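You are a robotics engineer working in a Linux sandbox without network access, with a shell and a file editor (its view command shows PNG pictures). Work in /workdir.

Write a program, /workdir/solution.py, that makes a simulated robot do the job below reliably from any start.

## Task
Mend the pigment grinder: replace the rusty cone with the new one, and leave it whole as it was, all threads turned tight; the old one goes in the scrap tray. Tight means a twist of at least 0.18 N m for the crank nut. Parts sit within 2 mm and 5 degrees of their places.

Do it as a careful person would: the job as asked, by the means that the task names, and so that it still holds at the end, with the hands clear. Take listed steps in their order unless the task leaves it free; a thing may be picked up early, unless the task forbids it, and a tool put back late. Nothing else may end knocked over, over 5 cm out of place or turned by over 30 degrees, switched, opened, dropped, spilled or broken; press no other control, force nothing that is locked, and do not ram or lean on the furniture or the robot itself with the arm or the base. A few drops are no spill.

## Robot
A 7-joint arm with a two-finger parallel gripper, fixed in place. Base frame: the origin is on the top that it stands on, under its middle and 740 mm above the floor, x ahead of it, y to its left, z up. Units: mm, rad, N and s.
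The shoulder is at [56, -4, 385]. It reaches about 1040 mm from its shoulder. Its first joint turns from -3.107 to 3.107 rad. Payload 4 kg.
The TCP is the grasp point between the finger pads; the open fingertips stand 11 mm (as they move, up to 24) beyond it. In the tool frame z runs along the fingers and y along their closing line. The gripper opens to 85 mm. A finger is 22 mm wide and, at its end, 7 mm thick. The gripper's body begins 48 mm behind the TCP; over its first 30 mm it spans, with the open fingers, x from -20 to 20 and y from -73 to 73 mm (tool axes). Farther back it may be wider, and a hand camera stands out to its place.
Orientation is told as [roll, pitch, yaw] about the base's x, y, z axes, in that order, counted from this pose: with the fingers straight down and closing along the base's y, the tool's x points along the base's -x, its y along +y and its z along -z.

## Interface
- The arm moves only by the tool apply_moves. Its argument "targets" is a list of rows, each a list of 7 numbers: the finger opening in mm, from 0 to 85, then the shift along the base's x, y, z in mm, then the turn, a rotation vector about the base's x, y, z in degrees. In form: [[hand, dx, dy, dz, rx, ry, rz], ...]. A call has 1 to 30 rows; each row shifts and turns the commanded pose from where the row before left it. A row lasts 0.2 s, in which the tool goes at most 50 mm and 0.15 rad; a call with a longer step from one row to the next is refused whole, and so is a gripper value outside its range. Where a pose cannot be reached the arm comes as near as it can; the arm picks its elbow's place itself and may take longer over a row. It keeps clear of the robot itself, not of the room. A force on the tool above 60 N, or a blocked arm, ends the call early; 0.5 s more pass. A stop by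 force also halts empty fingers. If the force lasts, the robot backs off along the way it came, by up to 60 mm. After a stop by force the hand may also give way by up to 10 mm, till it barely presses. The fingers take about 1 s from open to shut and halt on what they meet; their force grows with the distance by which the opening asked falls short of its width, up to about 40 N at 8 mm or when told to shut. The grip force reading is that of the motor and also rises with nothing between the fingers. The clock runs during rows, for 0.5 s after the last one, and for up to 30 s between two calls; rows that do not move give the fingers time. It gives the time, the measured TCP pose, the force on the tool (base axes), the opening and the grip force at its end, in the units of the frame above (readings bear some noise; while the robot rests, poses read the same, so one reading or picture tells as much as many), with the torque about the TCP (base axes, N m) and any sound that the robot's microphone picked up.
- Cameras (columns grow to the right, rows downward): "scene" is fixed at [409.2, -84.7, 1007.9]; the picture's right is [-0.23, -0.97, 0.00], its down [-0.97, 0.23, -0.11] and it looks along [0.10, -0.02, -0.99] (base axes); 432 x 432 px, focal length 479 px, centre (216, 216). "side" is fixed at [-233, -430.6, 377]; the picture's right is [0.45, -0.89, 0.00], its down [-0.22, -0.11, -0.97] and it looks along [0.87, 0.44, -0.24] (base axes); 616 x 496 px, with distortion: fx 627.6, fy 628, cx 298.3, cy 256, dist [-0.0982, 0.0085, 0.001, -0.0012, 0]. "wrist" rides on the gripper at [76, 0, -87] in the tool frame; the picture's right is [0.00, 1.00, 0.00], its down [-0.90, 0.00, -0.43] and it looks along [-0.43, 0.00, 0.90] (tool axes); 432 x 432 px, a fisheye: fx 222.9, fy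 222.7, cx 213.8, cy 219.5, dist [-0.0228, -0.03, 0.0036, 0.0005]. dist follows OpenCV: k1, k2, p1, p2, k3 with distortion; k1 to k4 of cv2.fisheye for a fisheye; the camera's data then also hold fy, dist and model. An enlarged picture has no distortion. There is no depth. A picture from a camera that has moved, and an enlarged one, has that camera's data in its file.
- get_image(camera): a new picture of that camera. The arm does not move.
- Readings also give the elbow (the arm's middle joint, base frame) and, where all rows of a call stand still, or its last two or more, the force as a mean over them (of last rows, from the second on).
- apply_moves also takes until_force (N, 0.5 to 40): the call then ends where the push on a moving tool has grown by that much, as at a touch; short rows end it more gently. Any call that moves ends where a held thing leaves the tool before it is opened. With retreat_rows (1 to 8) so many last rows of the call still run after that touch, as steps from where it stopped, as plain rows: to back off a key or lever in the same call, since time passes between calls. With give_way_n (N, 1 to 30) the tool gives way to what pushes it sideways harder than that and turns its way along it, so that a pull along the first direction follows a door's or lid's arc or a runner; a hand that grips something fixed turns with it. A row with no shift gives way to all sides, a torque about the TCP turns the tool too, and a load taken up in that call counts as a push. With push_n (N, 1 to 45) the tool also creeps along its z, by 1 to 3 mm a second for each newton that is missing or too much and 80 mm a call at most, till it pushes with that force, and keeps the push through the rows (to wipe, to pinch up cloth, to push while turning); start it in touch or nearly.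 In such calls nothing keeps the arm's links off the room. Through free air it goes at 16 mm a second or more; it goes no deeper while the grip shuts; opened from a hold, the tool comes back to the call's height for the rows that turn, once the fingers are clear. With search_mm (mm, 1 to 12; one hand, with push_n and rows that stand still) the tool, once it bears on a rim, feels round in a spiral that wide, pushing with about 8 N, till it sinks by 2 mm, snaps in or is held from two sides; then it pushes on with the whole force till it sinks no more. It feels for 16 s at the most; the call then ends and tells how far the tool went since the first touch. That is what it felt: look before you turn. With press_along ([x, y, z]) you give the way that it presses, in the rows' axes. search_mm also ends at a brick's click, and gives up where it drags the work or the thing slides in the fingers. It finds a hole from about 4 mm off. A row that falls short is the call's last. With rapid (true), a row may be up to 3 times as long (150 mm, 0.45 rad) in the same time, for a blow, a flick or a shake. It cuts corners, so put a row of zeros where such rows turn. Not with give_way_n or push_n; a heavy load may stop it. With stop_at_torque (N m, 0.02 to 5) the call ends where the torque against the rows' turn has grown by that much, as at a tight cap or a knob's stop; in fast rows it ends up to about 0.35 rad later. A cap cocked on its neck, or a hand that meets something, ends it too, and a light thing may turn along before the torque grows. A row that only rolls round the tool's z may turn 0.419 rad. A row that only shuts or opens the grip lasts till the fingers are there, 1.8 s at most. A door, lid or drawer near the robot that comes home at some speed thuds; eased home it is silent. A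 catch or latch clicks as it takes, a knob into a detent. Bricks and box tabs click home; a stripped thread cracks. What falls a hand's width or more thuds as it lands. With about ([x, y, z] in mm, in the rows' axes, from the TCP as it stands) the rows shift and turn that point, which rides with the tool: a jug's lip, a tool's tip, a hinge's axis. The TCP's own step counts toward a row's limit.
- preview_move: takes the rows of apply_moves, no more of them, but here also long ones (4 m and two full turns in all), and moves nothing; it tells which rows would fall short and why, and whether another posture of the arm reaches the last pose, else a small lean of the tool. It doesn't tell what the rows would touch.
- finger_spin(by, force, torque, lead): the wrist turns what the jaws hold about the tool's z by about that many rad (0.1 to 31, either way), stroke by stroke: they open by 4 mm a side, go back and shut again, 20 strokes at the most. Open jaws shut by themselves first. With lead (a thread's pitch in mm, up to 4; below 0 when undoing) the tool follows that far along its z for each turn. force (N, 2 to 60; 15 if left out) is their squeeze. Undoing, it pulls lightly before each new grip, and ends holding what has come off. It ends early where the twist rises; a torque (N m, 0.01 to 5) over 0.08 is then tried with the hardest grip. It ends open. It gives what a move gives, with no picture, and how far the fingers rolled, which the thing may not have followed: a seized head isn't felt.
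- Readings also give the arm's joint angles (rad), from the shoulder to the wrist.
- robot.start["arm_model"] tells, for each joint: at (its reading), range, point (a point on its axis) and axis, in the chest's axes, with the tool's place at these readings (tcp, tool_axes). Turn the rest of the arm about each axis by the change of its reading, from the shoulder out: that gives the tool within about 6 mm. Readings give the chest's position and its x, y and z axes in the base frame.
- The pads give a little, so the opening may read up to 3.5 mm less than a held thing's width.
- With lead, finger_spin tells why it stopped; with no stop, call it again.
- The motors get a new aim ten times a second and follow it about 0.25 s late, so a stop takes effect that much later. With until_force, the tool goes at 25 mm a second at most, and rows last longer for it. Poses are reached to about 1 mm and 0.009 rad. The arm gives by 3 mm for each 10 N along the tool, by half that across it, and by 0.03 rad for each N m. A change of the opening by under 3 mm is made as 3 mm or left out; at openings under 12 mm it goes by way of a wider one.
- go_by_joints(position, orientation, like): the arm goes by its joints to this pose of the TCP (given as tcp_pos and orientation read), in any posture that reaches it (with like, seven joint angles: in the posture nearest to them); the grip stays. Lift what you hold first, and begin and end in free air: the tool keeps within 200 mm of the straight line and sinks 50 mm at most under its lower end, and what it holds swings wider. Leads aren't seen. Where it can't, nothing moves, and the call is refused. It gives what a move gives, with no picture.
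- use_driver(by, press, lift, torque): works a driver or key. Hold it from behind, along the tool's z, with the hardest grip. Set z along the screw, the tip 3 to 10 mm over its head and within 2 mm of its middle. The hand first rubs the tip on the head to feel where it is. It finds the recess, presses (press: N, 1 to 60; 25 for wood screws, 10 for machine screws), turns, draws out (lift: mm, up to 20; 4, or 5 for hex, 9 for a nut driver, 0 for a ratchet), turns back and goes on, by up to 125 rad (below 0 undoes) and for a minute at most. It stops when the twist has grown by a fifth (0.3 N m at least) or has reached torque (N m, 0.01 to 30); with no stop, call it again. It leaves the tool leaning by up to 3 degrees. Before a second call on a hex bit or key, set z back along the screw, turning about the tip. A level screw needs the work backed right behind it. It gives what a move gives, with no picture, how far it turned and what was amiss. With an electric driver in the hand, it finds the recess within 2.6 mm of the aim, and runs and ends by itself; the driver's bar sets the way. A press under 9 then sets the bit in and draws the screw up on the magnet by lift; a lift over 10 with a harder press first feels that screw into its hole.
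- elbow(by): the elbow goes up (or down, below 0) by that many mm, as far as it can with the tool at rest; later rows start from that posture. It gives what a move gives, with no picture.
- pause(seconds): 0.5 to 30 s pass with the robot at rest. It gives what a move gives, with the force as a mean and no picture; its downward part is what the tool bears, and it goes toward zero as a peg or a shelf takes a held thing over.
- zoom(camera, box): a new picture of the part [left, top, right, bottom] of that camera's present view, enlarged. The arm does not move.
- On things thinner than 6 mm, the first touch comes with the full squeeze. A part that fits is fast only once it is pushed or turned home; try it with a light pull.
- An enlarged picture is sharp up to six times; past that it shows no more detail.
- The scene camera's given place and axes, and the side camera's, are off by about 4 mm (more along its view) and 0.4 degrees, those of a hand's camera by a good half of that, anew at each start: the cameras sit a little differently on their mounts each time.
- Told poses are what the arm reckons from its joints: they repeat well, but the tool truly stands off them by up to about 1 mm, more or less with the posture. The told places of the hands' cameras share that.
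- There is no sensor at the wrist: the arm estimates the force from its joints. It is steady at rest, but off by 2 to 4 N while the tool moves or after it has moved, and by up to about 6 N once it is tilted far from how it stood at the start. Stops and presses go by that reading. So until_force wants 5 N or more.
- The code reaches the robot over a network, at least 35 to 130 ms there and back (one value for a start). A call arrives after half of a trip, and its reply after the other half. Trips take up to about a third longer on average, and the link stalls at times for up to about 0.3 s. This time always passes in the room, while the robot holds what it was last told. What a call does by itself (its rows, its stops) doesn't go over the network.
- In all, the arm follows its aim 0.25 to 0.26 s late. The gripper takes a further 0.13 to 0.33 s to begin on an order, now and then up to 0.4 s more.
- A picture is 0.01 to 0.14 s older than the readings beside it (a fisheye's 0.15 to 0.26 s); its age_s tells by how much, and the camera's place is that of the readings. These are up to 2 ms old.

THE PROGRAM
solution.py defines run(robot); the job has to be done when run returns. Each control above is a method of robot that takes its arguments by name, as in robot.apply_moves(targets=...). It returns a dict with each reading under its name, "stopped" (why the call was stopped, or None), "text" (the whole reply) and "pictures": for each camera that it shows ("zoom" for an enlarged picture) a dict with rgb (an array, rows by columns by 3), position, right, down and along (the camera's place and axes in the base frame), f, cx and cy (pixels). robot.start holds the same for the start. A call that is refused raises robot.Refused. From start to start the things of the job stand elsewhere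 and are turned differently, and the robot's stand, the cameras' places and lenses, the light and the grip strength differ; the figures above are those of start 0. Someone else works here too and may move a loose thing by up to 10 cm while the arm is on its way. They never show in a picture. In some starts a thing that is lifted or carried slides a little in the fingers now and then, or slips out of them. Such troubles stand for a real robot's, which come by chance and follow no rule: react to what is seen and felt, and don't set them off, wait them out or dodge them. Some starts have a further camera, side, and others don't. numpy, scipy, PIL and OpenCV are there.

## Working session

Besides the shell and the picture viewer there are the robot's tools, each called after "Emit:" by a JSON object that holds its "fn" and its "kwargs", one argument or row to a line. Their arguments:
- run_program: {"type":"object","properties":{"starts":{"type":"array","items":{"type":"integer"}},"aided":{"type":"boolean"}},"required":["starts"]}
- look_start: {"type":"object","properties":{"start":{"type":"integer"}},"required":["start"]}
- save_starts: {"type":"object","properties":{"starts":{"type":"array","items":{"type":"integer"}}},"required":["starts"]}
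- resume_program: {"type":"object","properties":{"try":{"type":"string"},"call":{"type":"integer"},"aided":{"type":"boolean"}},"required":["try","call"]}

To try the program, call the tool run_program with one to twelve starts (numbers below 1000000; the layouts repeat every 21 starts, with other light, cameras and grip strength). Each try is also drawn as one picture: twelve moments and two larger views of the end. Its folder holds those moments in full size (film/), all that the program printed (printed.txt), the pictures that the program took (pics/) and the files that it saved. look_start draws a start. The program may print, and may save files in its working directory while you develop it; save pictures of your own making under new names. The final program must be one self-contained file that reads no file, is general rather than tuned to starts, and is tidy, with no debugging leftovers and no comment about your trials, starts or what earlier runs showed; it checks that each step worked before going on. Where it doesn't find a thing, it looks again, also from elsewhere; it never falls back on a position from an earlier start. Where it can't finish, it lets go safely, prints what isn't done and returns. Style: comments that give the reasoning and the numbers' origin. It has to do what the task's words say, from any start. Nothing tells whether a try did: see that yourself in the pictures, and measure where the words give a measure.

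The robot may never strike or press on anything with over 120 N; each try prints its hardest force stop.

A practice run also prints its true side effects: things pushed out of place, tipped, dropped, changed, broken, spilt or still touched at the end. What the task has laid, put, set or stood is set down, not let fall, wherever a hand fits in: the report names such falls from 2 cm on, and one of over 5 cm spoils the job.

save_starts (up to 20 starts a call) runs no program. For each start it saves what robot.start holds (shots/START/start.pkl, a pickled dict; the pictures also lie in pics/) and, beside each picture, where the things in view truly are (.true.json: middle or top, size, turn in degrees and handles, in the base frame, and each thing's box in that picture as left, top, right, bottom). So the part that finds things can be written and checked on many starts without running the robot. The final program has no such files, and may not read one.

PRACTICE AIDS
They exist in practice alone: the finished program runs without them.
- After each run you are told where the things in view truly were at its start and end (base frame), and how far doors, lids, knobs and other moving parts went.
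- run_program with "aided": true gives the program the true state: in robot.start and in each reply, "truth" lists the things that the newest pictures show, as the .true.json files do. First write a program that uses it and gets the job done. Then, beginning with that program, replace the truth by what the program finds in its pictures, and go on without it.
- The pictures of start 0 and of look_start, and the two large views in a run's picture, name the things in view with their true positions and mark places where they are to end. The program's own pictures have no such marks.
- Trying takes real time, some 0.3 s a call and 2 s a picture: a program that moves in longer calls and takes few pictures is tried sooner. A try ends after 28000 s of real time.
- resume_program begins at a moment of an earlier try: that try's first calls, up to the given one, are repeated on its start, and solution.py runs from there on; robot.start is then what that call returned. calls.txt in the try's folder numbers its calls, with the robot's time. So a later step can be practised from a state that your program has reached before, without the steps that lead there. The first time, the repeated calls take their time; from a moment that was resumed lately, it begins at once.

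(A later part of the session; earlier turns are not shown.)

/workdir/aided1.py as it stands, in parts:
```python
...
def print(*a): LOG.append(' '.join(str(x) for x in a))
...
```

```bash
cd /workdir; sed -n 620,770p solution.py; sed -n 1480,1714p solution.py
```

```text
HAND = ((0, 50, -70, 24), (0, -50, -70, 24), (80, 0, -118, 22), (66, 26, -172, 24),
        (66, -26, -172, 24), (0, 0, -120, 50), (0, 0, -190, 46), (0, 0, -260, 46))


class Arm:
    """Absolute moves on top of the robot's relative rows, and the hand camera."""

    def __init__(self, robot):
        start = robot.start
        self.robot = robot
        self.pivot = np.add(start['chest position'], start['arm_model']['point'][0]) * FLAT
        self.opening = min(85.0, start['finger_gap'])
        self.held = None
        self.read(start)
        self.aim, self.aim_axes = self.position, self.axes
        self.lens = start['pictures']['wrist']
        camera = np.column_stack([self.lens['right'], self.lens['down'], self.lens['along']])
        self.camera = self.axes.T @ (self.lens['position'] - self.position), self.axes.T @ camera
        self.correction = np.zeros(6)
        self.wood = None

    def read(self, reply):
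        self.position = np.array(reply['tcp_pos'], float)
        self.axes = (Rotation.from_euler('xyz', reply['orientation']).as_matrix()
                     @ np.diag([-1.0, 1.0, -1.0]))
        self.gap = reply['finger_gap']

    def azimuth(self, point):
        return np.arctan2(point[..., 1] - self.pivot[1], point[..., 0] - self.pivot[0])

    def radius(self, point):
        return length((point - self.pivot) * FLAT)

    def lean(self, point, tilt=np.zeros(3)):
        """This tilt of the tool, with as much lean added as the wrist needs to get there."""
        radius = self.radius(point + turn(tilt) @ UP * WRIST)
        angle = np.arcsin(np.clip((np.clip(radius, *WRIST_REACH) - radius) / WRIST, -0.6, 0.6))
        return tilt + angle * way(self.azimuth(point) + np.pi / 2)

    def follow(self, poses, **options):
        """Go through these poses, one a row. Tells whether the tool got to the last."""
        for first in range(0, len(poses), 30):
            path = [(self.aim, self.aim_axes)] + poses[first:first + 30]
            rows = []
            for (start, start_axes), (end, end_axes) in zip(path, path[1:]):
                rotation = Rotation.from_matrix(end_axes @ start_axes.T).as_rotvec(degrees=True)
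                rows.append([float(x) for x in (self.opening, *(end - start), *rotation)])
            reply = self.robot.apply_moves(targets=rows, **options)
            self.aim, self.aim_axes = path[-1]
            self.read(reply)
            short = bool(reply['stopped']) or length(self.position - self.aim) > 6
            if short or 'push_n' in options:  # the robot then counts on from where it is
                self.aim, self.aim_axes = self.position, self.axes
            if self.held and self.gap < self.held.width - 5:  # the pads give by 3.5 mm at most
                part, self.held = self.held, None
                part.foot, part.lost = self.position * FLAT, True
                raise Mishap(f'the {part.name} slipped out of the fingers')
            if reply['stopped'] and 'blocked' in reply['stopped']:
                raise Mishap('the arm was blocked')
            if short:
                return False
        return True

    def move(self, position, axes=None, step=45, settle=False, **options):
        """Swing round the first joint to a pose, never by way of the robot's back. The heading is
        counted from the arm's own direction, like the last joint's angle, which has a stop too."""
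        axes = self.aim_axes if axes is None else axes
        start, end = ([self.azimuth(p), self.radius(p), p[2], wrap(yaw_of(a) - self.azimuth(p)),
                       *tilt_of(-a[:, 2])]
                      for p, a in ((self.aim, self.aim_axes), (position, axes)))
        change = np.subtract(end, start)
        travel = length([change[0] * max(start[1], end[1]), change[1], change[2]])
        rotation = abs(change[0] + change[3]) + length(change[4:])
        count = int(np.ceil(max(1, travel / step, rotation / 0.14)))
        stations = np.linspace(start, start + change, count + 1)[1:]
        poses = [(self.pivot + way(angle) * radius + UP * height, tool_axes(angle + heading, tilt))
                 for angle, radius, height, heading, *tilt in stations]
        # The arm lags by 0.25 s and a picture by as much: two still rows keep it sharp in place.
        return self.follow(poses + poses[-1:] * (2 * settle), **options)

    def roll(self, angle, about, rise=0.0):
        """Turn about the vertical through a point, rising evenly."""
        count = int(np.ceil(abs(angle) / 0.4))  # a row may roll by 0.419
        turns = [(k / count, turn(UP * angle * k / count)) for k in range(1, count + 1)]
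        poses = [(about + spin @ (self.aim - about) + UP * rise * share, spin @ self.aim_axes)
                 for share, spin in turns]
        return self.follow(poses)

    def fingers(self, opening):
        self.opening = opening
        self.follow([(self.aim, self.aim_axes)])

    def tighten(self, angle, lead, torque):
        """Screw a thing down. Tells how far it turned, and whether it came to the torque."""
        reply = self.robot.finger_spin(by=angle, force=30, torque=torque, lead=lead)
        self.read(reply)
        self.aim, self.aim_axes, self.opening = self.position, self.axes, self.gap
        return abs(reply['fingers rolled']), 'torque asked for' in reply['text']

    def look(self, point, radius):
        """An enlarged hand picture of a ball round this point."""
        origin, axes = self.camera
        x, y, z = axes.T @ (self.axes.T @ (point - self.position) - origin)
        angle = np.arctan2(np.hypot(x, y), z)
        angle *= np.polyval([*self.lens['dist'][::-1], 1], angle ** 2)  # the fisheye's law
        middle = self.lens['f'] * angle * np.array([x, y]) / max(np.hypot(x, y), 1e-9)
        size = self.lens['rgb'].shape[0]
        half = self.lens['f'] * np.arctan(radius / length([x, y, z]))
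        half = np.clip(half, size / 12, size / 2.5)  # past six times it gets no sharper
        u, v = np.clip(middle + [self.lens['cx'], self.lens['cy']], half, size - half)
        box = [int(u - half), int(v - half), int(u + half), int(v + half)]
        return View(self.robot.zoom(camera='wrist', box=box)['pictures']['zoom'],
                    self.correction, self.wood, (self.position, self.axes, self.gap))

    def hold(self, part):
        """Note where the part sits in the hand."""
        self.held = part
        self.grasp = self.axes.T @ (part.foot - self.position), self.axes.T @ part.axes

    def carried(self):
        """The held part's foot and axes as the hand stands now."""
        return self.position + self.axes @ self.grasp[0], self.axes @ self.grasp[1]

    def twist(self):
        """The held part's direction, counted from the hand's heading."""
        return yaw_of(self.carried()[1]) - yaw_of(self.axes)

    def carry(self, foot, axes=None, step=32, **options):
        """Move so that the held part's foot comes to this point."""
        axes = self.aim_axes if axes is None else axes
        return self.move(foot - axes @ self.grasp[0], axes, step, **options)


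# --------------------------------------------------------------------------------------- job

SURVEY_HEIGHT = 340  # the TCP's; the leaflet, the tallest thing on the bench, is 265 high
TRAVEL_HEIGHT = 185  # the TCP's; the fingertips then pass 25 mm over the whole grinder
CARRY_HEIGHT = 150   # a held part's foot, 13 mm over the whole grinder
LEAN = 0.86          # the most that the hand can lean with its camera towards the bench
LEAN_HEIGHT = 280    # from here up the wrist is bent by 0.8 and more
TOUCH = 7            # N; the force reading is off by up to 4 N in motion
PITCH = 1.25         # the spindle's M8 thread
STROKE = 4.0         # rad a grip, well within the last joint's range of 6.1
RISE = STROKE * PITCH / (2 * np.pi)
TIGHT = 0.3          # N m; the 0.18 asked for and a margin for the reading
TRIES = 8


class Job:

    def __init__(self, robot):

    def bring_over_spindle(self, heading=None):
        """Hold the part upright 5 mm over the spindle: at this heading, or as it used to point."""
        arm = self.arm

        def axes():
            return self.upright_axes(arm.held.home - arm.twist() if heading is None else heading)

        self.rise()
        arm.carry(self.spindle + UP * CARRY_HEIGHT, axes(), settle=True)
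        # The part hides the tip from here, but enough shows to tell that the grinder has stayed.
        view = arm.look(self.spindle + 40 * UP, 90)
        shape = np.vstack([BASE, self.stack_shape()])
        if length(best_place(view, shape, self.spindle, self.base_axes, 15) - self.spindle) > 3:
            self.follow_grinder()
        self.sight_held()
        arm.carry(self.spindle + UP * (SPINDLE_TOP + 10), axes(), step=8)
        arm.carry(self.spindle + UP * (SPINDLE_TOP + 5), settle=True)

    def line_up_hopper(self):
        """The recess forgives 1.5 mm and has no lead-in. In one picture, and at nearly one height,
        its rim and the hopper's edge can be lined up free of the camera's and the arm's errors."""
        arm = self.arm
        edge = rim(1, 28, NEAR, 96)
        mouth = np.vstack([rim(RECESS_TOP, radius, NEAR, 96) for radius in (29.5, 33.2)])
        arm.carry(self.spindle + UP * (RECESS_TOP + 4), step=5, settle=True, until_force=10)
        for _ in range(5):  # the joints stick, so a move ends up to 1 mm off
            view = arm.look(self.spindle + UP * (RECESS_TOP + 10), 44)
            here = locate(view, edge, *arm.carried(), 1.6)
            miss = (locate(view, mouth, self.spindle, UPRIGHT, 1.6) - here) * FLAT
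            if length(miss) < 0.7:
                break
            arm.move(arm.aim + miss * 0.8, settle=True)

    def push_past(self, height):
        """Lower the held part to this height; if it bears on a rim, feel round for the way in."""
        arm = self.arm
        arm.move(arm.aim + UP * (height - arm.carried()[0][2]), step=2, until_force=TOUCH)
        if arm.carried()[0][2] > height + 1.5:
            still = [(arm.aim, arm.aim_axes)] * 3
            arm.follow(still, push_n=10, search_mm=4, press_along=[0, 0, -1])
        if arm.carried()[0][2] > height + 2:  # the search may have gone in all the same
            self.sight_held(slid=True)
        if arm.carried()[0][2] > height + 2:
            raise Mishap(f"the {arm.held.name} won't go on")

    def fit(self, part):
        arm = self.arm
        if part.lost:
            self.find(part)
        self.hover_over_grinder()
        self.pick(part)
        # Only the crank's direction shows, and the new cone never had one.
        self.bring_over_spindle(None if part is self.crank else arm.azimuth(self.spindle))
        if part is self.hopper:  # it clears the spindle and the cone
            self.line_up_hopper()
            self.push_past(part.seat + 2)
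        else:
            self.push_past(SPINDLE_TOP - 7)
        foot = arm.carried()[0] * FLAT + UP * part.seat
        if arm.carried()[0][2] > part.seat + 8:
            arm.carry(foot + 6 * UP, step=5, until_force=12)
        if abs(self.lower(foot)) > 3:
            raise Mishap(f"the {part.name} doesn't reach its seat")
        self.release()
        self.stack.append(part)
        part.level = part.seat
        self.check_seat(part)
        if part is self.crank:
            self.point_crank()

    def check_seat(self, part):
        part.foot, part.axes = self.spindle + UP * part.seat, turn(UP * yaw_of(part.axes))
        if not self.sight(part) or length((part.foot - self.spindle) * FLAT) > 2.5:
            self.lose(part)
            raise Mishap(f"the {part.name} doesn't sit in its place")

    def point_crank(self):
        """The round hub can roll in the fingers on its way down. It is turned back on its seat."""
        arm, crank = self.arm, self.crank
        over, hub = arm.aim, crank.foot + UP * crank.pinch - arm.aim_axes[:, 2] * PAD_END

        def miss():
            return wrap(crank.home - yaw_of(crank.axes))

        for _ in range(3):
            if abs(miss()) < 0.018:  # one degree, about as much as a picture tells
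                return
            if arm.move(hub, step=5, until_force=12):
                self.grip(crank)
                self.sight(crank, 3)  # the grip itself turns it by up to 2 degrees
                arm.roll(miss(), self.spindle)
                crank.axes = turn(UP * crank.home)
                arm.fingers(crank.opening)
            arm.move(over, settle=True)
            self.check_seat(crank)
        if abs(miss()) > 0.045:  # half of the 5 degrees allowed
            raise Mishap('the crank points another way than it did')

    # ----- the thread

    def turn_nut(self, sense):
        """One stroke, with the wrist wound up for it first: 1 undoes and -1 screws down."""
        arm, nut = self.arm, self.nut
        arm.fingers(nut.width + 8)
        heading = arm.azimuth(self.spindle)
        wound = wrap(yaw_of(arm.aim_axes) - heading)
        arm.move(self.spindle + UP * (nut.level + nut.pinch + PAD_END), tool_axes(heading + wound))
        if abs(sense * STROKE / 2 + wound) > 0.01:
            arm.roll(-sense * STROKE / 2 - wound, self.spindle)
        arm.fingers(nut.width - 12)
        if abs(arm.gap - nut.width + 1) > 3:
            arm.fingers(nut.opening)
            raise Mishap("the fingers didn't close on the nut")
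        arm.roll(sense * STROKE, self.spindle, sense * RISE)
        nut.level = np.clip(nut.level + sense * RISE, nut.seat, NUT_FREE)

    def nut_is_loose(self):
        """Pull by 3 mm. A thread that holds bends the arm by that much with under 10 N."""
        arm = self.arm
        start, before = arm.aim, arm.position[2]
        arm.move(start + 3 * UP)
        loose = arm.position[2] - before > 1.6
        if not loose:
            arm.move(start)
        return loose

    def reach_for_nut(self, sense):
        arm, nut = self.arm, self.nut
        arm.opening = nut.opening
        heading = arm.azimuth(self.spindle) - sense * STROKE / 2
        self.travel(self.spindle + UP * 180, tool_axes(heading))
        was = self.spindle
        if not self.sight_grinder(arm.look(self.spindle + 120 * UP, 50)):
            self.follow_grinder()
        if length(self.spindle - was) < 1.5:  # the place from five sides beats that from one
            self.spindle = was
        arm.move(self.spindle + UP * (nut.level + nut.pinch + PAD_END), step=5, until_force=12)

    def unscrew(self):
        arm, nut = self.arm, self.nut
        self.reach_for_nut(1)
        for _ in range(16):  # the thread is 8 mm long, which takes ten
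            self.turn_nut(1)
            if nut.level > NUT_FREE - 2 and self.nut_is_loose():
                nut.foot = arm.position - UP * (nut.pinch + PAD_END)
                return self.take_up(nut)
        arm.fingers(nut.opening)
        raise Failure("the nut won't come off")

    def start_thread(self):
        arm, nut = self.arm, self.nut
        self.hover_over_grinder()
        self.pick(nut)
        self.bring_over_spindle(arm.azimuth(self.spindle) + STROKE / 2)
        arm.move(arm.aim - 13 * UP, step=1.5, until_force=6)
        if arm.carried()[0][2] > NUT_FREE + 2.5:
            self.sight_held(slid=True)
        # A push alone may make the thread catch, so a nut is given up only if it is loose.
        if abs(arm.carried()[0][2] - NUT_FREE) > 3 and self.nut_is_loose():
            raise Mishap("the nut doesn't sit on the spindle's tip")
        arm.move(arm.aim * FLAT + UP * (arm.position[2] - 1.5))  # 5 N
        arm.roll(-STROKE, arm.carried()[0], -RISE)
        arm.move(arm.position + UP)
        if self.nut_is_loose():
            raise Mishap("the nut's thread didn't catch")
        arm.held, nut.level = None, NUT_FREE - RISE / 2
        self.stack.append(nut)

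    def screw_on(self):
        arm, nut = self.arm, self.nut
        if nut.lost:
            self.find(nut)
        if nut in self.stack and nut.level < NUT_FREE:
            self.reach_for_nut(-1)
        else:
            self.start_thread()
        while nut.level > nut.seat + RISE:
            self.turn_nut(-1)
        # One stop may be a wrong reading, so it has to come twice more on the spot. Weak
        # fingers slip before the full torque, and get a smaller margin.
        stops = 0
        for torque in [TIGHT] * 6 + [0.8 * TIGHT] * 6:
            turned, stopped = arm.tighten(2 * np.pi, PITCH, torque)
            stops = stopped * (stops + 1 if turned < 0.4 else 1)
            if stops == 3:
                break
        else:
            raise Failure("the nut doesn't get tight")
        nut.level = nut.seat
        arm.fingers(nut.opening)
        self.rise()
        self.inspect()

    def inspect(self):
        """A nut that is tight but stands high has caught askew, and has to come off again."""
        nut = self.nut
        nut.foot, nut.axes = self.spindle + UP * nut.seat, UPRIGHT
        if measure(self.close_views(nut), nut) < GOOD_MATCH - 0.15:
            raise Mishap("the nut can't be made out")
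        if nut.foot[2] > nut.seat + 3:
            nut.level = min(nut.foot[2], NUT_FREE)
            self.unscrew()
            raise Mishap("the nut got tight before it was down")

    def clear_away(self):
        """Leave nothing in the hand, and the hand well clear of the work."""
        part = self.arm.held
        try:
            if part is not None:
                foot, heading = self.free_spot(part)
                self.set_down(foot, self.upright_axes(heading))
        except (Mishap, Failure):
            if self.arm.held:
                self.lower(self.arm.carried()[0] * FLAT)
                self.release()
                part.lost = True
        if self.arm.opening < 30:
            self.arm.fingers(50)
        self.rise(280)


def run(robot):
    job = Job(robot)
    steps = job.steps()
    try:
        while steps:
            job.attempt(steps[0][1])
            steps.pop(0)
    except (Failure, robot.Refused) as reason:
        print(f'Stopped: {reason}. Not done: {"; ".join(name for name, _ in steps)}.')
    try:
        job.attempt(job.clear_away)
    except (Failure, robot.Refused) as reason:
        print(f"The hand couldn't be taken clear: {reason}.")
```

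```bash
cd /workdir; ls runs/061_start124; cat runs/061_start124/printed.txt; sed -n 355,385p runs/061_start124/calls.txt | cut -c1-250; cat mkx.py; cat x_brk2.py
```

```text
calls.txt
film
film.png
pics
printed.txt
solution.py
Stopped: the nut doesn't get tight. Not done: screw on the nut and tighten it.
355 508.8 s apply_moves
356 512.3 s apply_moves
357 513.5 s apply_moves
358 517.0 s apply_moves
359 518.1 s apply_moves
360 518.8 s apply_moves
361 522.6 s apply_moves
362 523.9 s apply_moves
363 527.5 s apply_moves
364 585.8 s finger_spin
365 598.4 s finger_spin
366 622.5 s finger_spin
367 634.7 s finger_spin
368 662.4 s finger_spin
369 694.5 s finger_spin
370 706.7 s finger_spin
371 735.3 s finger_spin
372 747.8 s finger_spin
373 777.5 s finger_spin
374 806.6 s finger_spin
375 819.5 s finger_spin
376 820.8 s apply_moves
import sys
run,k,x=sys.argv[1:4]
import glob
f=glob.glob(f'runs/{run}/state_{k}_call*.txt')[0]
open('solution.py','w').write(open('core.py').read()+open('tail.py').read()+"STATE='%s'\n"%open(f).read()+open(x).read())
print(f)
def _run(robot):
    j=_load(robot,STATE); a=j.arm; n=j.nut
    j.reach_for_nut(0.2)
    def rd():
        a.look(j.spindle+125*UP,60); return [_T[k]['yaw'] for k in ('crank nut','grinder crank','pigment grinder')]
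    print(rd())
    for by,tq in SEQ:
        r=robot._r.finger_spin(by=by,force=30,torque=tq,lead=1.25*np.sign(by)); a.read(r)
        print(by,tq,rd(),r['fingers rolled'],r['text'].split('stopped:')[-1][:90].replace('\n',' '))
SEQ=[(-0.6,t) for t in (0.1,0.14,0.18,0.18,0.22,0.26,0.3,0.35,0.4)]+[(2,t) for t in (0.1,0.15,0.2,0.25,0.3,0.4,0.5,0.6,0.8,1.0)]
```

```bash
cd /workdir; cat > solution.py <<'EOF'
import numpy as np
def run(robot):
    def truth():
        r = robot.zoom(camera='wrist', box=[100,100,330,330])
        t = r.get('truth') or []
        try:
            return [(x['name'], x.get('turn'), x.get('middle')) for x in t if 'nut' in x['name'] or 'crank' in x['name'] or 'grinder' == x['name'][-7:]]
        except Exception as e:
            return str(t)[:900]
    print(truth())
    for i in range(6):
        r = robot.finger_spin(by=2*np.pi, force=30, torque=0.3, lead=1.25)
        print(i, r['text'].replace('\n',' | '))
        print(truth())
EOF
```

```text
(no output)
```

Emit:
{"fn": "resume_program", "kwargs": {
  "try": "061_start124",
  "call": 363,
  "aided": true
}}

```text
start 124: the program ran to its end; ended at 631 s after 13 calls; force stops 0; side effects: none; picture: runs/062_start124/film.png
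truly, at the start (base frame, mm): pigment grinder middle [233.0, 488.0, 65.0], turned 117.0 degrees; new cone middle [154.0, 235.0, 25.0], turned 110.0 degrees; grinder hopper middle [233.0, 488.0, 68.0], turned 117.0 degrees; hopper cover middle [233.0, 488.0, 95.0], turned 117.0 degrees; grinder crank middle [219.0, 514.0, 121.0], turned 117.0 degrees; crank nut middle [233.0, 488.0, 128.0], turned 117.0 degrees; scrap top [159.0, 662.0, 4.0], turned 72.0 degrees; grinder leaflet middle [-32.0, 442.0, 133.0], turned 90.0 degrees; etching paper middle [-270.0, 310.0, 110.0], its own corners [[-195.0, 405.0, 110.0], [-345.0, 405.0, 110.0], [-345.0, 215.0, 110.0], [-195.0, 215.0, 110.0]], 100% lying open
truly, at the end (base frame, mm): pigment grinder middle [232.0, 488.0, 65.0], turned 117.0 degrees; new cone middle [232.0, 487.0, 63.0], turned 112.0 degrees; grinder hopper middle [232.0, 488.0, 68.0], turned 117.0 degrees; hopper cover middle [233.0, 488.0, 95.0], turned 117.0 degrees; grinder crank middle [219.0, 514.0, 121.0], turned 117.0 degrees; crank nut middle [232.0, 488.0, 128.0], turned -145.0 degrees; rusty cone middle [159.0, 663.0, 21.0], turned 128.0 degrees; scrap top [159.0, 662.0, 4.0], turned 72.0 degrees; scrap tray middle [159.0, 662.0, 13.0], turned 72.0 degrees; grinder leaflet middle [-32.0, 442.0, 133.0], turned 90.0 degrees; spares board middle [154.0, 235.0, 9.0], turned 110.0 degrees; white flat box right back ear middle [184.0, 499.0, -168.0], turned to 0.0 degrees (shut 90.0, open 0.0); letter r block middle [282.0, 200.0, 12.0], turned 76.0 degrees; white flat box right side middle [185.0, 397.0, -168.0], turned to 0.0 degrees (shut 90.0, open 0.0); white flat box right lid wing middle [174.0, 600.0, -168.0], turned to 0.0 degrees (shut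 90.0, open 0.0); white flat box back wall middle [70.0, 500.0, -168.0], turned to -0.0 degrees (shut 90.0, open 0.0)
truly, parts that move: white flat box right back ear turns from 90 (shut) to 0 (open) degrees: 0 at the start, 0 to 0 on the way, 0 at the end; white flat box right side turns from 90 (shut) to 0 (open) degrees: 0 at the start, 0 to 0 on the way, 0 at the end; white flat box right lid wing turns from 90 (shut) to 0 (open) degrees: 0 at the start, 0 to 0 on the way, 0 at the end; white flat box back wall turns from 90 (shut) to 0 (open) degrees: -0 at the start, -0 to -0 on the way, -0 at the end; white flat box right front ear turns from 90 (shut) to 0 (open) degrees: -0 at the start, -0 to -0 on the way, -0 at the end; white flat box inner wall turns from 90 (shut) to 0 (open) degrees: -0 at the start, -0 to -0 on the way, -0 at the end; white flat box front wall turns from 90 (shut) to 0 (open) degrees: -0 at the start, -0 to -0 on the way, -0 at the end; white flat box lid turns from 90 (shut) to 0 (open) degrees: 0 at the start, 0 to 0 on the way, 0 at the end
, None), ('grinder crank', None, None), ('crank nut', None, None)]
2 clock: 581.8 | tcp_pos: [232.4, 488.1, 146.8] | orientation: [0.0, 0.0, -2.264] | force: [0.5, 0.7, 0.6] | mean force: [0.46, 0.77, 0.67] | wrist_torque: [-0.04, 0.1, 0.13] | finger_gap: 41.3 | grip_force: 0.0 | joint angles: [1.086, 0.808, -0.239, 1.573, 0.243, 0.791, -0.546] | elbow: [206.1, 264.9, 677.0] | chest position: [0.1, 0.0, 384.8] | chest axes: [[1.0, 0.0, 0.0], [0.0, 1.0, 0.0], [0.0, 0.0, 1.0]] | fingers rolled: 0.017 | strokes: 2 | stopped: the twist at the wrist rose to the torque asked for
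[('pigment grinder', None, None), ('grinder crank', None, None), ('crank nut', None, None)]
3 clock: 594.2 | tcp_pos: [232.5, 488.3, 146.7] | orientation: [0.0, 0.0, -2.314] | force: [0.7, 0.1, 0.8] | mean force: [0.63, 0.04, 0.76] | wrist_torque: [0.05, 0.12, 0.11] | finger_gap: 41.6 | grip_force: 0.0 | joint angles: [1.094, 0.806, -0.223, 1.573, 0.229, 0.789, -0.585] | elbow: [204.1, 266.0, 676.9] | chest position: [0.1, 0.0, 384.8] | chest axes: [[1.0, 0.0, 0.0], [0.0, 1.0, 0.0], [0.0, 0.0, 1.0]] | fingers rolled: 0.017 | strokes: 2 | stopped: the twist at the wrist rose to the torque asked for
[('pigment grinder', None, None), ('grinder crank', None, None), ('crank nut', None, None)]
4 clock: 618.8 | tcp_pos: [232.4, 487.7, 146.5] | orientation: [0.002, 0.0, 2.408] | force: [-0.8, -0.2, 0.9] | mean force: [-0.73, -0.15, 0.85] | wrist_torque: [0.24, -0.1, -0.04] | finger_gap: 41.3 | grip_force: 0.0 | joint angles: [1.351, 0.792, 0.201, 1.587, -0.202, 0.785, -1.798] | elbow: [131.2, 291.9, 680.1] | chest position: [0.1, 0.0, 384.8] | chest axes: [[1.0, 0.0, 0.0], [0.0, 1.0, 0.0], [0.0, 0.0, 1.0]] | fingers rolled: 1.187 | strokes: 4 | stopped: the twist at the wrist rose to the torque asked for
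[('pigment grinder', None, None), ('grinder crank', None, None), ('crank nut', None, None)]
5 clock: 631.1 | tcp_pos: [232.3, 487.9, 146.4] | orientation: [0.002, 0.002, 2.398] | force: [-0.4, 1.1, -0.9] | mean force: [-0.32, 1.12, -0.97] | wrist_torque: [0.0, -0.08, 0.04] | finger_gap: 41.3 | grip_force: 0.0 | joint angles: [1.354, 0.792, 0.206, 1.587, -0.206, 0.785, -1.805] | elbow: [130.0, 291.9, 678.9] | chest position: [0.1, 0.0, 384.8] | chest axes: [[1.0, 0.0, 0.0], [0.0, 1.0, 0.0], [0.0, 0.0, 1.0]] | fingers rolled: 0.017 | strokes: 2 | stopped: the twist at the wrist rose to the torque asked for
[('pigment grinder', None, None), ('grinder crank', None, None), ('crank nut', None, None)]
```

```bash
cd /workdir; cp core_v11.py solution.py; sed 's/| force:.*finger_gap/| finger_gap/; s/| joint angles.*fingers rolled/| fingers rolled/' runs/062_start124/printed.txt; cat runs/062_start124/calls.txt | tail -15; cat tail.py
```

```text
[('pigment grinder', None, None), ('grinder crank', None, None), ('crank nut', None, None)]
0 clock: 556.6 | tcp_pos: [232.3, 487.9, 147.1] | orientation: [0.0, 0.0, -2.086] | finger_gap: 42.2 | grip_force: 0.1 | fingers rolled: 1.92 | strokes: 3 | stopped: the twist at the wrist rose to the torque asked for
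[('pigment grinder', None, None), ('grinder crank', None, None), ('crank nut', None, None)]
1 clock: 569.5 | tcp_pos: [232.0, 487.8, 146.9] | orientation: [0.0, -0.002, -2.244] | finger_gap: 41.3 | grip_force: 0.1 | fingers rolled: 0.017 | strokes: 2 | stopped: the twist at the wrist rose to the torque asked for
[('pigment grinder', None, None), ('grinder crank', None, None), ('crank nut', None, None)]
2 clock: 581.8 | tcp_pos: [232.4, 488.1, 146.8] | orientation: [0.0, 0.0, -2.264] | finger_gap: 41.3 | grip_force: 0.0 | fingers rolled: 0.017 | strokes: 2 | stopped: the twist at the wrist rose to the torque asked for
[('pigment grinder', None, None), ('grinder crank', None, None), ('crank nut', None, None)]
3 clock: 594.2 | tcp_pos: [232.5, 488.3, 146.7] | orientation: [0.0, 0.0, -2.314] | finger_gap: 41.6 | grip_force: 0.0 | fingers rolled: 0.017 | strokes: 2 | stopped: the twist at the wrist rose to the torque asked for
[('pigment grinder', None, None), ('grinder crank', None, None), ('crank nut', None, None)]
4 clock: 618.8 | tcp_pos: [232.4, 487.7, 146.5] | orientation: [0.002, 0.0, 2.408] | finger_gap: 41.3 | grip_force: 0.0 | fingers rolled: 1.187 | strokes: 4 | stopped: the twist at the wrist rose to the torque asked for
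[('pigment grinder', None, None), ('grinder crank', None, None), ('crank nut', None, None)]
5 clock: 631.1 | tcp_pos: [232.3, 487.9, 146.4] | orientation: [0.002, 0.002, 2.398] | finger_gap: 41.3 | grip_force: 0.0 | fingers rolled: 0.017 | strokes: 2 | stopped: the twist at the wrist rose to the torque asked for
[('pigment grinder', None, None), ('grinder crank', None, None), ('crank nut', None, None)]
362 523.9 s apply_moves
363 527.5 s apply_moves
364 527.5 s zoom
365 556.6 s finger_spin
366 556.6 s zoom
367 569.5 s finger_spin
368 569.5 s zoom
369 581.8 s finger_spin
370 581.8 s zoom
371 594.2 s finger_spin
372 594.2 s zoom
373 618.8 s finger_spin
374 618.8 s zoom
375 631.1 s finger_spin
376 631.1 s zoom


# ======================================================================= DEV HARNESS
import pickle as _pk, sys as _sys, traceback as _tb, time as _time
_LOG=[]; _META=[]; _T={}; _S={'depth':0,'job':None,'clock':0,'last':{}}
_N={'rusty cone':'rusty cone','new cone':'new cone','hopper':'grinder hopper','cover':'hopper cover','crank':'grinder crank','nut':'crank nut'}
def _f(x):
    if isinstance(x,np.ndarray):
        if x.shape==(3,3): return 'R(%.1f,%.1f,y%.1f)'%(*np.degrees(tilt_of(x[:,2]*np.sign(x[2,2]))[:2]),np.degrees(yaw_of(x)))
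        return '['+' '.join('%.1f'%v for v in x.ravel()[:9])+']'
    if isinstance(x,(list,tuple)): return '('+' '.join(_f(v) for v in x[:9])+')'
    if isinstance(x,Part): return x.name
    if isinstance(x,(float,np.floating)): return '%.2f'%x
    if isinstance(x,View): return 'v%d'%getattr(x,'n',-1)
    return str(x)[:160]
def _log(*a): _LOG.append('%5.0f '%_S['clock']+' '*_S['depth']+' '.join(_f(x) for x in a))
def _true(p):
    t=_T.get(_N[p.name])
    if not t: return None
    c=np.array(t['centre']); c[2]=t['foot_top_z'][0] if t['tilt']<8 else c[2]-p.top/2
    if p.name=='crank': c-=29.3*way(np.radians(t['yaw']))
    return c
def _err(p):
    c=_true(p)
    if c is None or p.foot is None: return ''
    t=_T[_N[p.name]]; return 'err'+_f(p.foot-c)+' ttilt %s tyaw %s'%(t['tilt'],t['yaw'])
class _Robot:
    def __init__(s,r): s._r=r; s.start=r.start; s.Refused=r.Refused; s._n=0; s._note(r.start)
    def _note(s,rep):
        _S['clock']=rep.get('clock',_S['clock']) or _S['clock']
        for t in rep.get('truth',[]):
            o=_T.get(t['name']); _T[t['name']]=t; j=_S['job']; held=j and j.arm.held and _N[j.arm.held.name]
            if o and 'centre' in t and t['name']!=held and not (j and j.arm.gap<29 and t['name']=='crank nut') and t['name'] in list(_N.values())+['pigment grinder','spares board','letter r block','scrap tray','grinder leaflet'] and length(np.subtract(o['centre'],t['centre']))>2.5 and not (t['name']=='crank nut' and length(np.subtract(o['centre'],t['centre']))<4):
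                _log('!! MOVED',t['name'],o['centre'],o.get('yaw'),'->',t['centre'],t.get('yaw'),t.get('tilt'))
        extra=[l for l in rep['text'].split('\n') if l.strip() and not l.startswith(('clock','tcp_pos','orientation','force','mean force','wrist_t','finger_gap','grip_f','joint','elbow','chest')) and 'changed by as much' not in l]
        return extra
    def __getattr__(s,name):
        def call(**k):
            rep=getattr(s._r,name)(**k); s._n+=1; _S['q']=rep.get('joint angles'); extra=s._note(rep)
            if name=='zoom': _S['pic']=rep['pictures']['zoom']
            elif name=='pause': _log('.pause',rep['wrist_torque'][2],rep['force'])
            else:
                o={a:b for a,b in k.items() if a!='targets'}
                if o or [e for e in extra if 'stops so far' not in e] or VERBOSE: _log('.c%d'%s._n,len(k.get('targets',[])),' '.join(f'{a[:7]}={b}' for a,b in o.items()),rep['tcp_pos'],'F',rep['force'],'tz',rep['wrist_torque'][2],'gap',rep['finger_gap'],' | '.join(e[:110] for e in extra if 'stops so far' not in e).replace('; the commanded pose is now the measured one',''))
            return rep
        return call
VERBOSE=False
def _wrap(cls,name,after=None,before=False):
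    fn=getattr(cls,name)
    def w(self,*a,**k):
        if before: _log('>',name,*a,'q',_S.get('q') and [_S['q'][i] for i in (2,4,5,6)]); _S['depth']+=1
        try: r=fn(self,*a,**k)
        except (Mishap,Failure) as e:
            if not getattr(e,'told',0): e.told=1; _log('!! '+type(e).__name__,e)
            raise
        finally:
            if before: _S['depth']-=1
        if after: _log(name,*after(self,a,r))
        return r
    setattr(cls,name,w)
_look=Arm.look
def _look2(self,point,radius):
    v=_look(self,point,radius); v.n=len(_META); j=_S['job']; fr=_sys._getframe(1); tag=[]
    while fr and len(tag)<2:
        if fr.f_code.co_name not in ('w','look_down','<listcomp>'): tag.append(fr.f_code.co_name)
        fr=fr.f_back
    pic=_S['pic']
    _META.append(dict(pic,rgb=cv2.imencode('.png',pic['rgb'])[1],tag='.'.join(tag),p=self.position,R=self.axes,gap=self.gap,truth=dict(_T),held=self.held and self.held.name,cal=self.correction,wood=v.wood,point=point,
        parts={p.name:(p.foot,p.axes) for p in j.parts},spindle=j.spindle,stack=[p.name for p in j.stack],clock=_S['clock']))
    _S['view']=v; return v
Arm.look=_look2
def _sc(p): return _S['view'],_S['view'].match(p.shape,p.foot,p.axes,0.3)[0]
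def _gerr(j): return 'err'+_f((j.spindle-_T['pigment grinder']['centre'])*FLAT) if 'pigment grinder' in _T else ''
for _n in ('survey','park','scrap','fit','screw_on','unscrew','start_thread','find','find_tray','find_grinder','clear_away','find_on_spindle','follow_grinder','line_up_hopper','roll_over','take_fallen','grip_leaning','lay_on_back','stand_up'): _wrap(Job,_n,before=True)
_wrap(Job,'sight',lambda j,a,r:(a[0],r,*_sc(a[0]),a[0].foot,a[0].axes,_err(a[0])))
_ms=measure
def measure(views,part):
    r=_ms(views,part); _log('measure',type(part).__name__[:4],part,views[0],r,part.foot,part.axes,_err(part)); return r
_wrap(Job,'sight_held',lambda j,a,r:(j.arm.held,*_sc(j.arm.held),'grasp',j.arm.grasp[0],j.arm.held.axes,_err(j.arm.held)))
_wrap(Job,'sight_grinder',lambda j,a,r:(r,a[0],a[0].match(j.stack_shape(),j.spindle,UPRIGHT,0.4)[0],a[0].match(SPINDLE_TIP,j.spindle,UPRIGHT)[0],j.spindle,_gerr(j)))
_wrap(Job,'sight_base',lambda j,a,r:(r,_T.get('pigment grinder',{}).get('yaw')))
_wrap(Job,'calibrate',lambda j,a,r:(_S.setdefault('first',[_T.get(n,{}).get('yaw') for n in ('crank nut','grinder crank','pigment grinder')]),j.arm.correction[:3],np.degrees(j.arm.correction[3:])*10,j.spindle,_gerr(j)))
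_wrap(Job,'free_spot',lambda j,a,r:(a[0],r))
_wrap(Job,'leaning_spot',lambda j,a,r:(r,np.degrees(wrap(yaw_of(r[1])-j.arm.azimuth(r[0])))))
_wrap(Job,'straighten',lambda j,a,r:('q',_S['q']))
_wrap(Job,'lean_over',lambda j,a,r:('q',_S['q']))
_wrap(Job,'faces_chamfer',lambda j,a,r:(r,_S['view'],a[0]))
_wrap(Job,'lower',lambda j,a,r:(r,))
_wrap(Job,'nut_is_loose',lambda j,a,r:(r,j.arm.position,_T.get('crank nut',{}).get('foot_top_z')))
_wrap(Arm,'hold',lambda s,a,r:(a[0],s.grasp[0],'gap',s.gap))
_wrap(Arm,'tighten',lambda s,a,r:(r,[(_T.get(n,{}).get('foot_top_z',[0])[0],_T.get(n,{}).get('yaw')) for n in ('crank nut','grinder crank','pigment grinder')],_S.get('first')))
_fc=find_fallen
def find_fallen(view,part,feet):
    p=_fc(view,part,feet); sc=p and view.match(p.shape,p.foot,p.axes,0.3)[0]; _log('fallen ',view,sc,p and (p.foot,p.axes,p.roll,p.pinch),[_T[_N[part.name]][k] for k in('centre','tilt')] if _N[part.name] in _T else ''); return p
_init=Job.__init__
def _init2(self,robot): _init(self,robot); _S['job']=self
Job.__init__=_init2
_run=run
def run(robot):
    t=_time.process_time()
    try: _run(_Robot(robot))
    except Exception: _LOG.append(_tb.format_exc()); print(_LOG[-1][-200:])
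    finally:
        j=_S['job']; _log('END cpu',_time.process_time()-t,'tray',j.tray,'crank angle',np.degrees(j.crank.home),{n:(_T[n]['centre'],_T[n]['yaw'],_T[n]['tilt']) for n in ('pigment grinder','grinder crank') if n in _T})
        open('log.txt','w').write('\n'.join(_LOG)+'\n'); _pk.dump(_META,open('views.pkl','wb'))
        print('mishaps:',[l.split('!!')[1][8:50] for l in _LOG if '!! Mis' in l or 'MOVED grinder leaflet' in l][:6], 'leant' in ''.join(_LOG))
# ---- state for resuming
import zlib as _z, base64 as _b64
def _dump(j):
    d={k:v for k,v in j.__dict__.items() if k in('spindle','base_axes','tray','bad_spots','kept_free','board')}
    d['stack']=[p.name for p in j.stack]; d['parts']={p.name:{k:getattr(p,k) for k in('foot','axes','level','home','lost')} for p in j.parts}
    d['arm']={k:v for k,v in j.arm.__dict__.items() if k not in('robot','held','lens')}; d['held']=j.arm.held and j.arm.held.name
    d['lens']={k:(v if k!='rgb' else np.zeros((v.shape[0],1),np.uint8)) for k,v in j.arm.lens.items()}
    d['bench']=j.bench and (j.bench.cells[170,170],j.bench.to_edge.round().astype(np.int16),np.minimum(j.bench.to_thing,120).round().astype(np.int16))
    return d
def _load(robot,text):
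    d=_pk.loads(_z.decompress(_b64.b64decode(text))); j=Job.__new__(Job); j.robot=robot; j.arm=a=Arm.__new__(Arm); a.robot=robot
    a.__dict__.update(d['arm']); a.lens=d['lens']; a.read(robot.start)
    if length(a.aim-a.position)>5: a.aim,a.aim_axes=a.position,a.axes
    j.parts=make_parts(); j.rusty,j.new,j.hopper,j.cover,j.crank,j.nut=j.parts; by={p.name:p for p in j.parts}
    for n,s in d['parts'].items(): by[n].__dict__.update(s)
    a.held=by.get(d['held']); j.stack=[by[n] for n in d['stack']]
    for k in('spindle','base_axes','tray','bad_spots','kept_free'): setattr(j,k,d.get(k,[]))
    j.bench=None; j.board=d.get('board',j.new.foot if j.new not in j.stack else None)
    if d['bench']:
        j.bench=b=Bench.__new__(Bench); b.cells=grid(d['bench'][0],510,Bench.STEP); b.to_edge,b.to_thing=(x.astype(float) for x in d['bench'][1:])
    _S['job']=j; return j
_att=Job.attempt
def _att2(self,step):
    _S['k']=_S.get('k',-1)+1
    try: open('state_%d_call%d.txt'%(_S['k'],self.robot._n),'wb').write(_b64.b64encode(_z.compress(_pk.dumps(_dump(self)))))
    except Exception as e: _log('no state',e)
    return _att(self,step)
Job.attempt=_att2
```

```bash
cd /workdir; cat sheet.py; for s in 118 122 123 124 125 126 127 128 129 130 131 132; do echo -n "$s: $(wc -l < runs/061_start$s/calls.txt) calls, pics $(ls runs/061_start$s/pics/*.png | wc -l), spins $(grep -c finger_spin runs/061_start$s/calls.txt), last: "; tail -1 runs/061_start$s/calls.txt; done
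```

```text
import sys,glob,cv2,numpy as np,re
run,a,b=sys.argv[1],int(sys.argv[2]),int(sys.argv[3]); S=int(sys.argv[4]) if len(sys.argv)>4 else 215; W=1290//S
T={int(l.split()[0]):l.split()[1] for l in open(f'runs/{run}/calls.txt') if l[0].isdigit()}
fs=[f for f in sorted(glob.glob(f'runs/{run}/pics/*zoom.png')) if a<=int(f.split('/')[-1][:3])<=b]
ims=[]
for f in fs:
    im=cv2.resize(cv2.imread(f),(S,S),interpolation=cv2.INTER_AREA); n=int(f.split('/')[-1][:3])
    cv2.putText(im,f'{n} {T.get(n,"")}',(3,14),0,0.5,(0,255,255),1); ims.append(im)
while len(ims)%W: ims.append(np.zeros((S,S,3),np.uint8))
cv2.imwrite('sheet.png',np.vstack([np.hstack(ims[i:i+W]) for i in range(0,len(ims),W)])); print(len(fs))
118: 388 calls, pics 101, spins 3, last: 388 633.1 s apply_moves
122: 370 calls, pics 94, spins 3, last: 370 609.0 s apply_moves
123: 390 calls, pics 103, spins 3, last: 390 602.8 s apply_moves
124: 376 calls, pics 94, spins 12, last: 376 820.8 s apply_moves
125: 370 calls, pics 94, spins 3, last: 370 586.1 s apply_moves
126: 392 calls, pics 103, spins 3, last: 392 623.6 s apply_moves
127: 432 calls, pics 117, spins 4, last: 432 753.9 s apply_moves
128: 390 calls, pics 101, spins 3, last: 390 644.0 s apply_moves
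129: 371 calls, pics 95, spins 3, last: 371 612.0 s apply_moves
130: 395 calls, pics 103, spins 3, last: 395 666.6 s apply_moves
131: 375 calls, pics 97, spins 3, last: 375 588.7 s apply_moves
132: 373 calls, pics 96, spins 3, last: 373 606.2 s apply_moves
```

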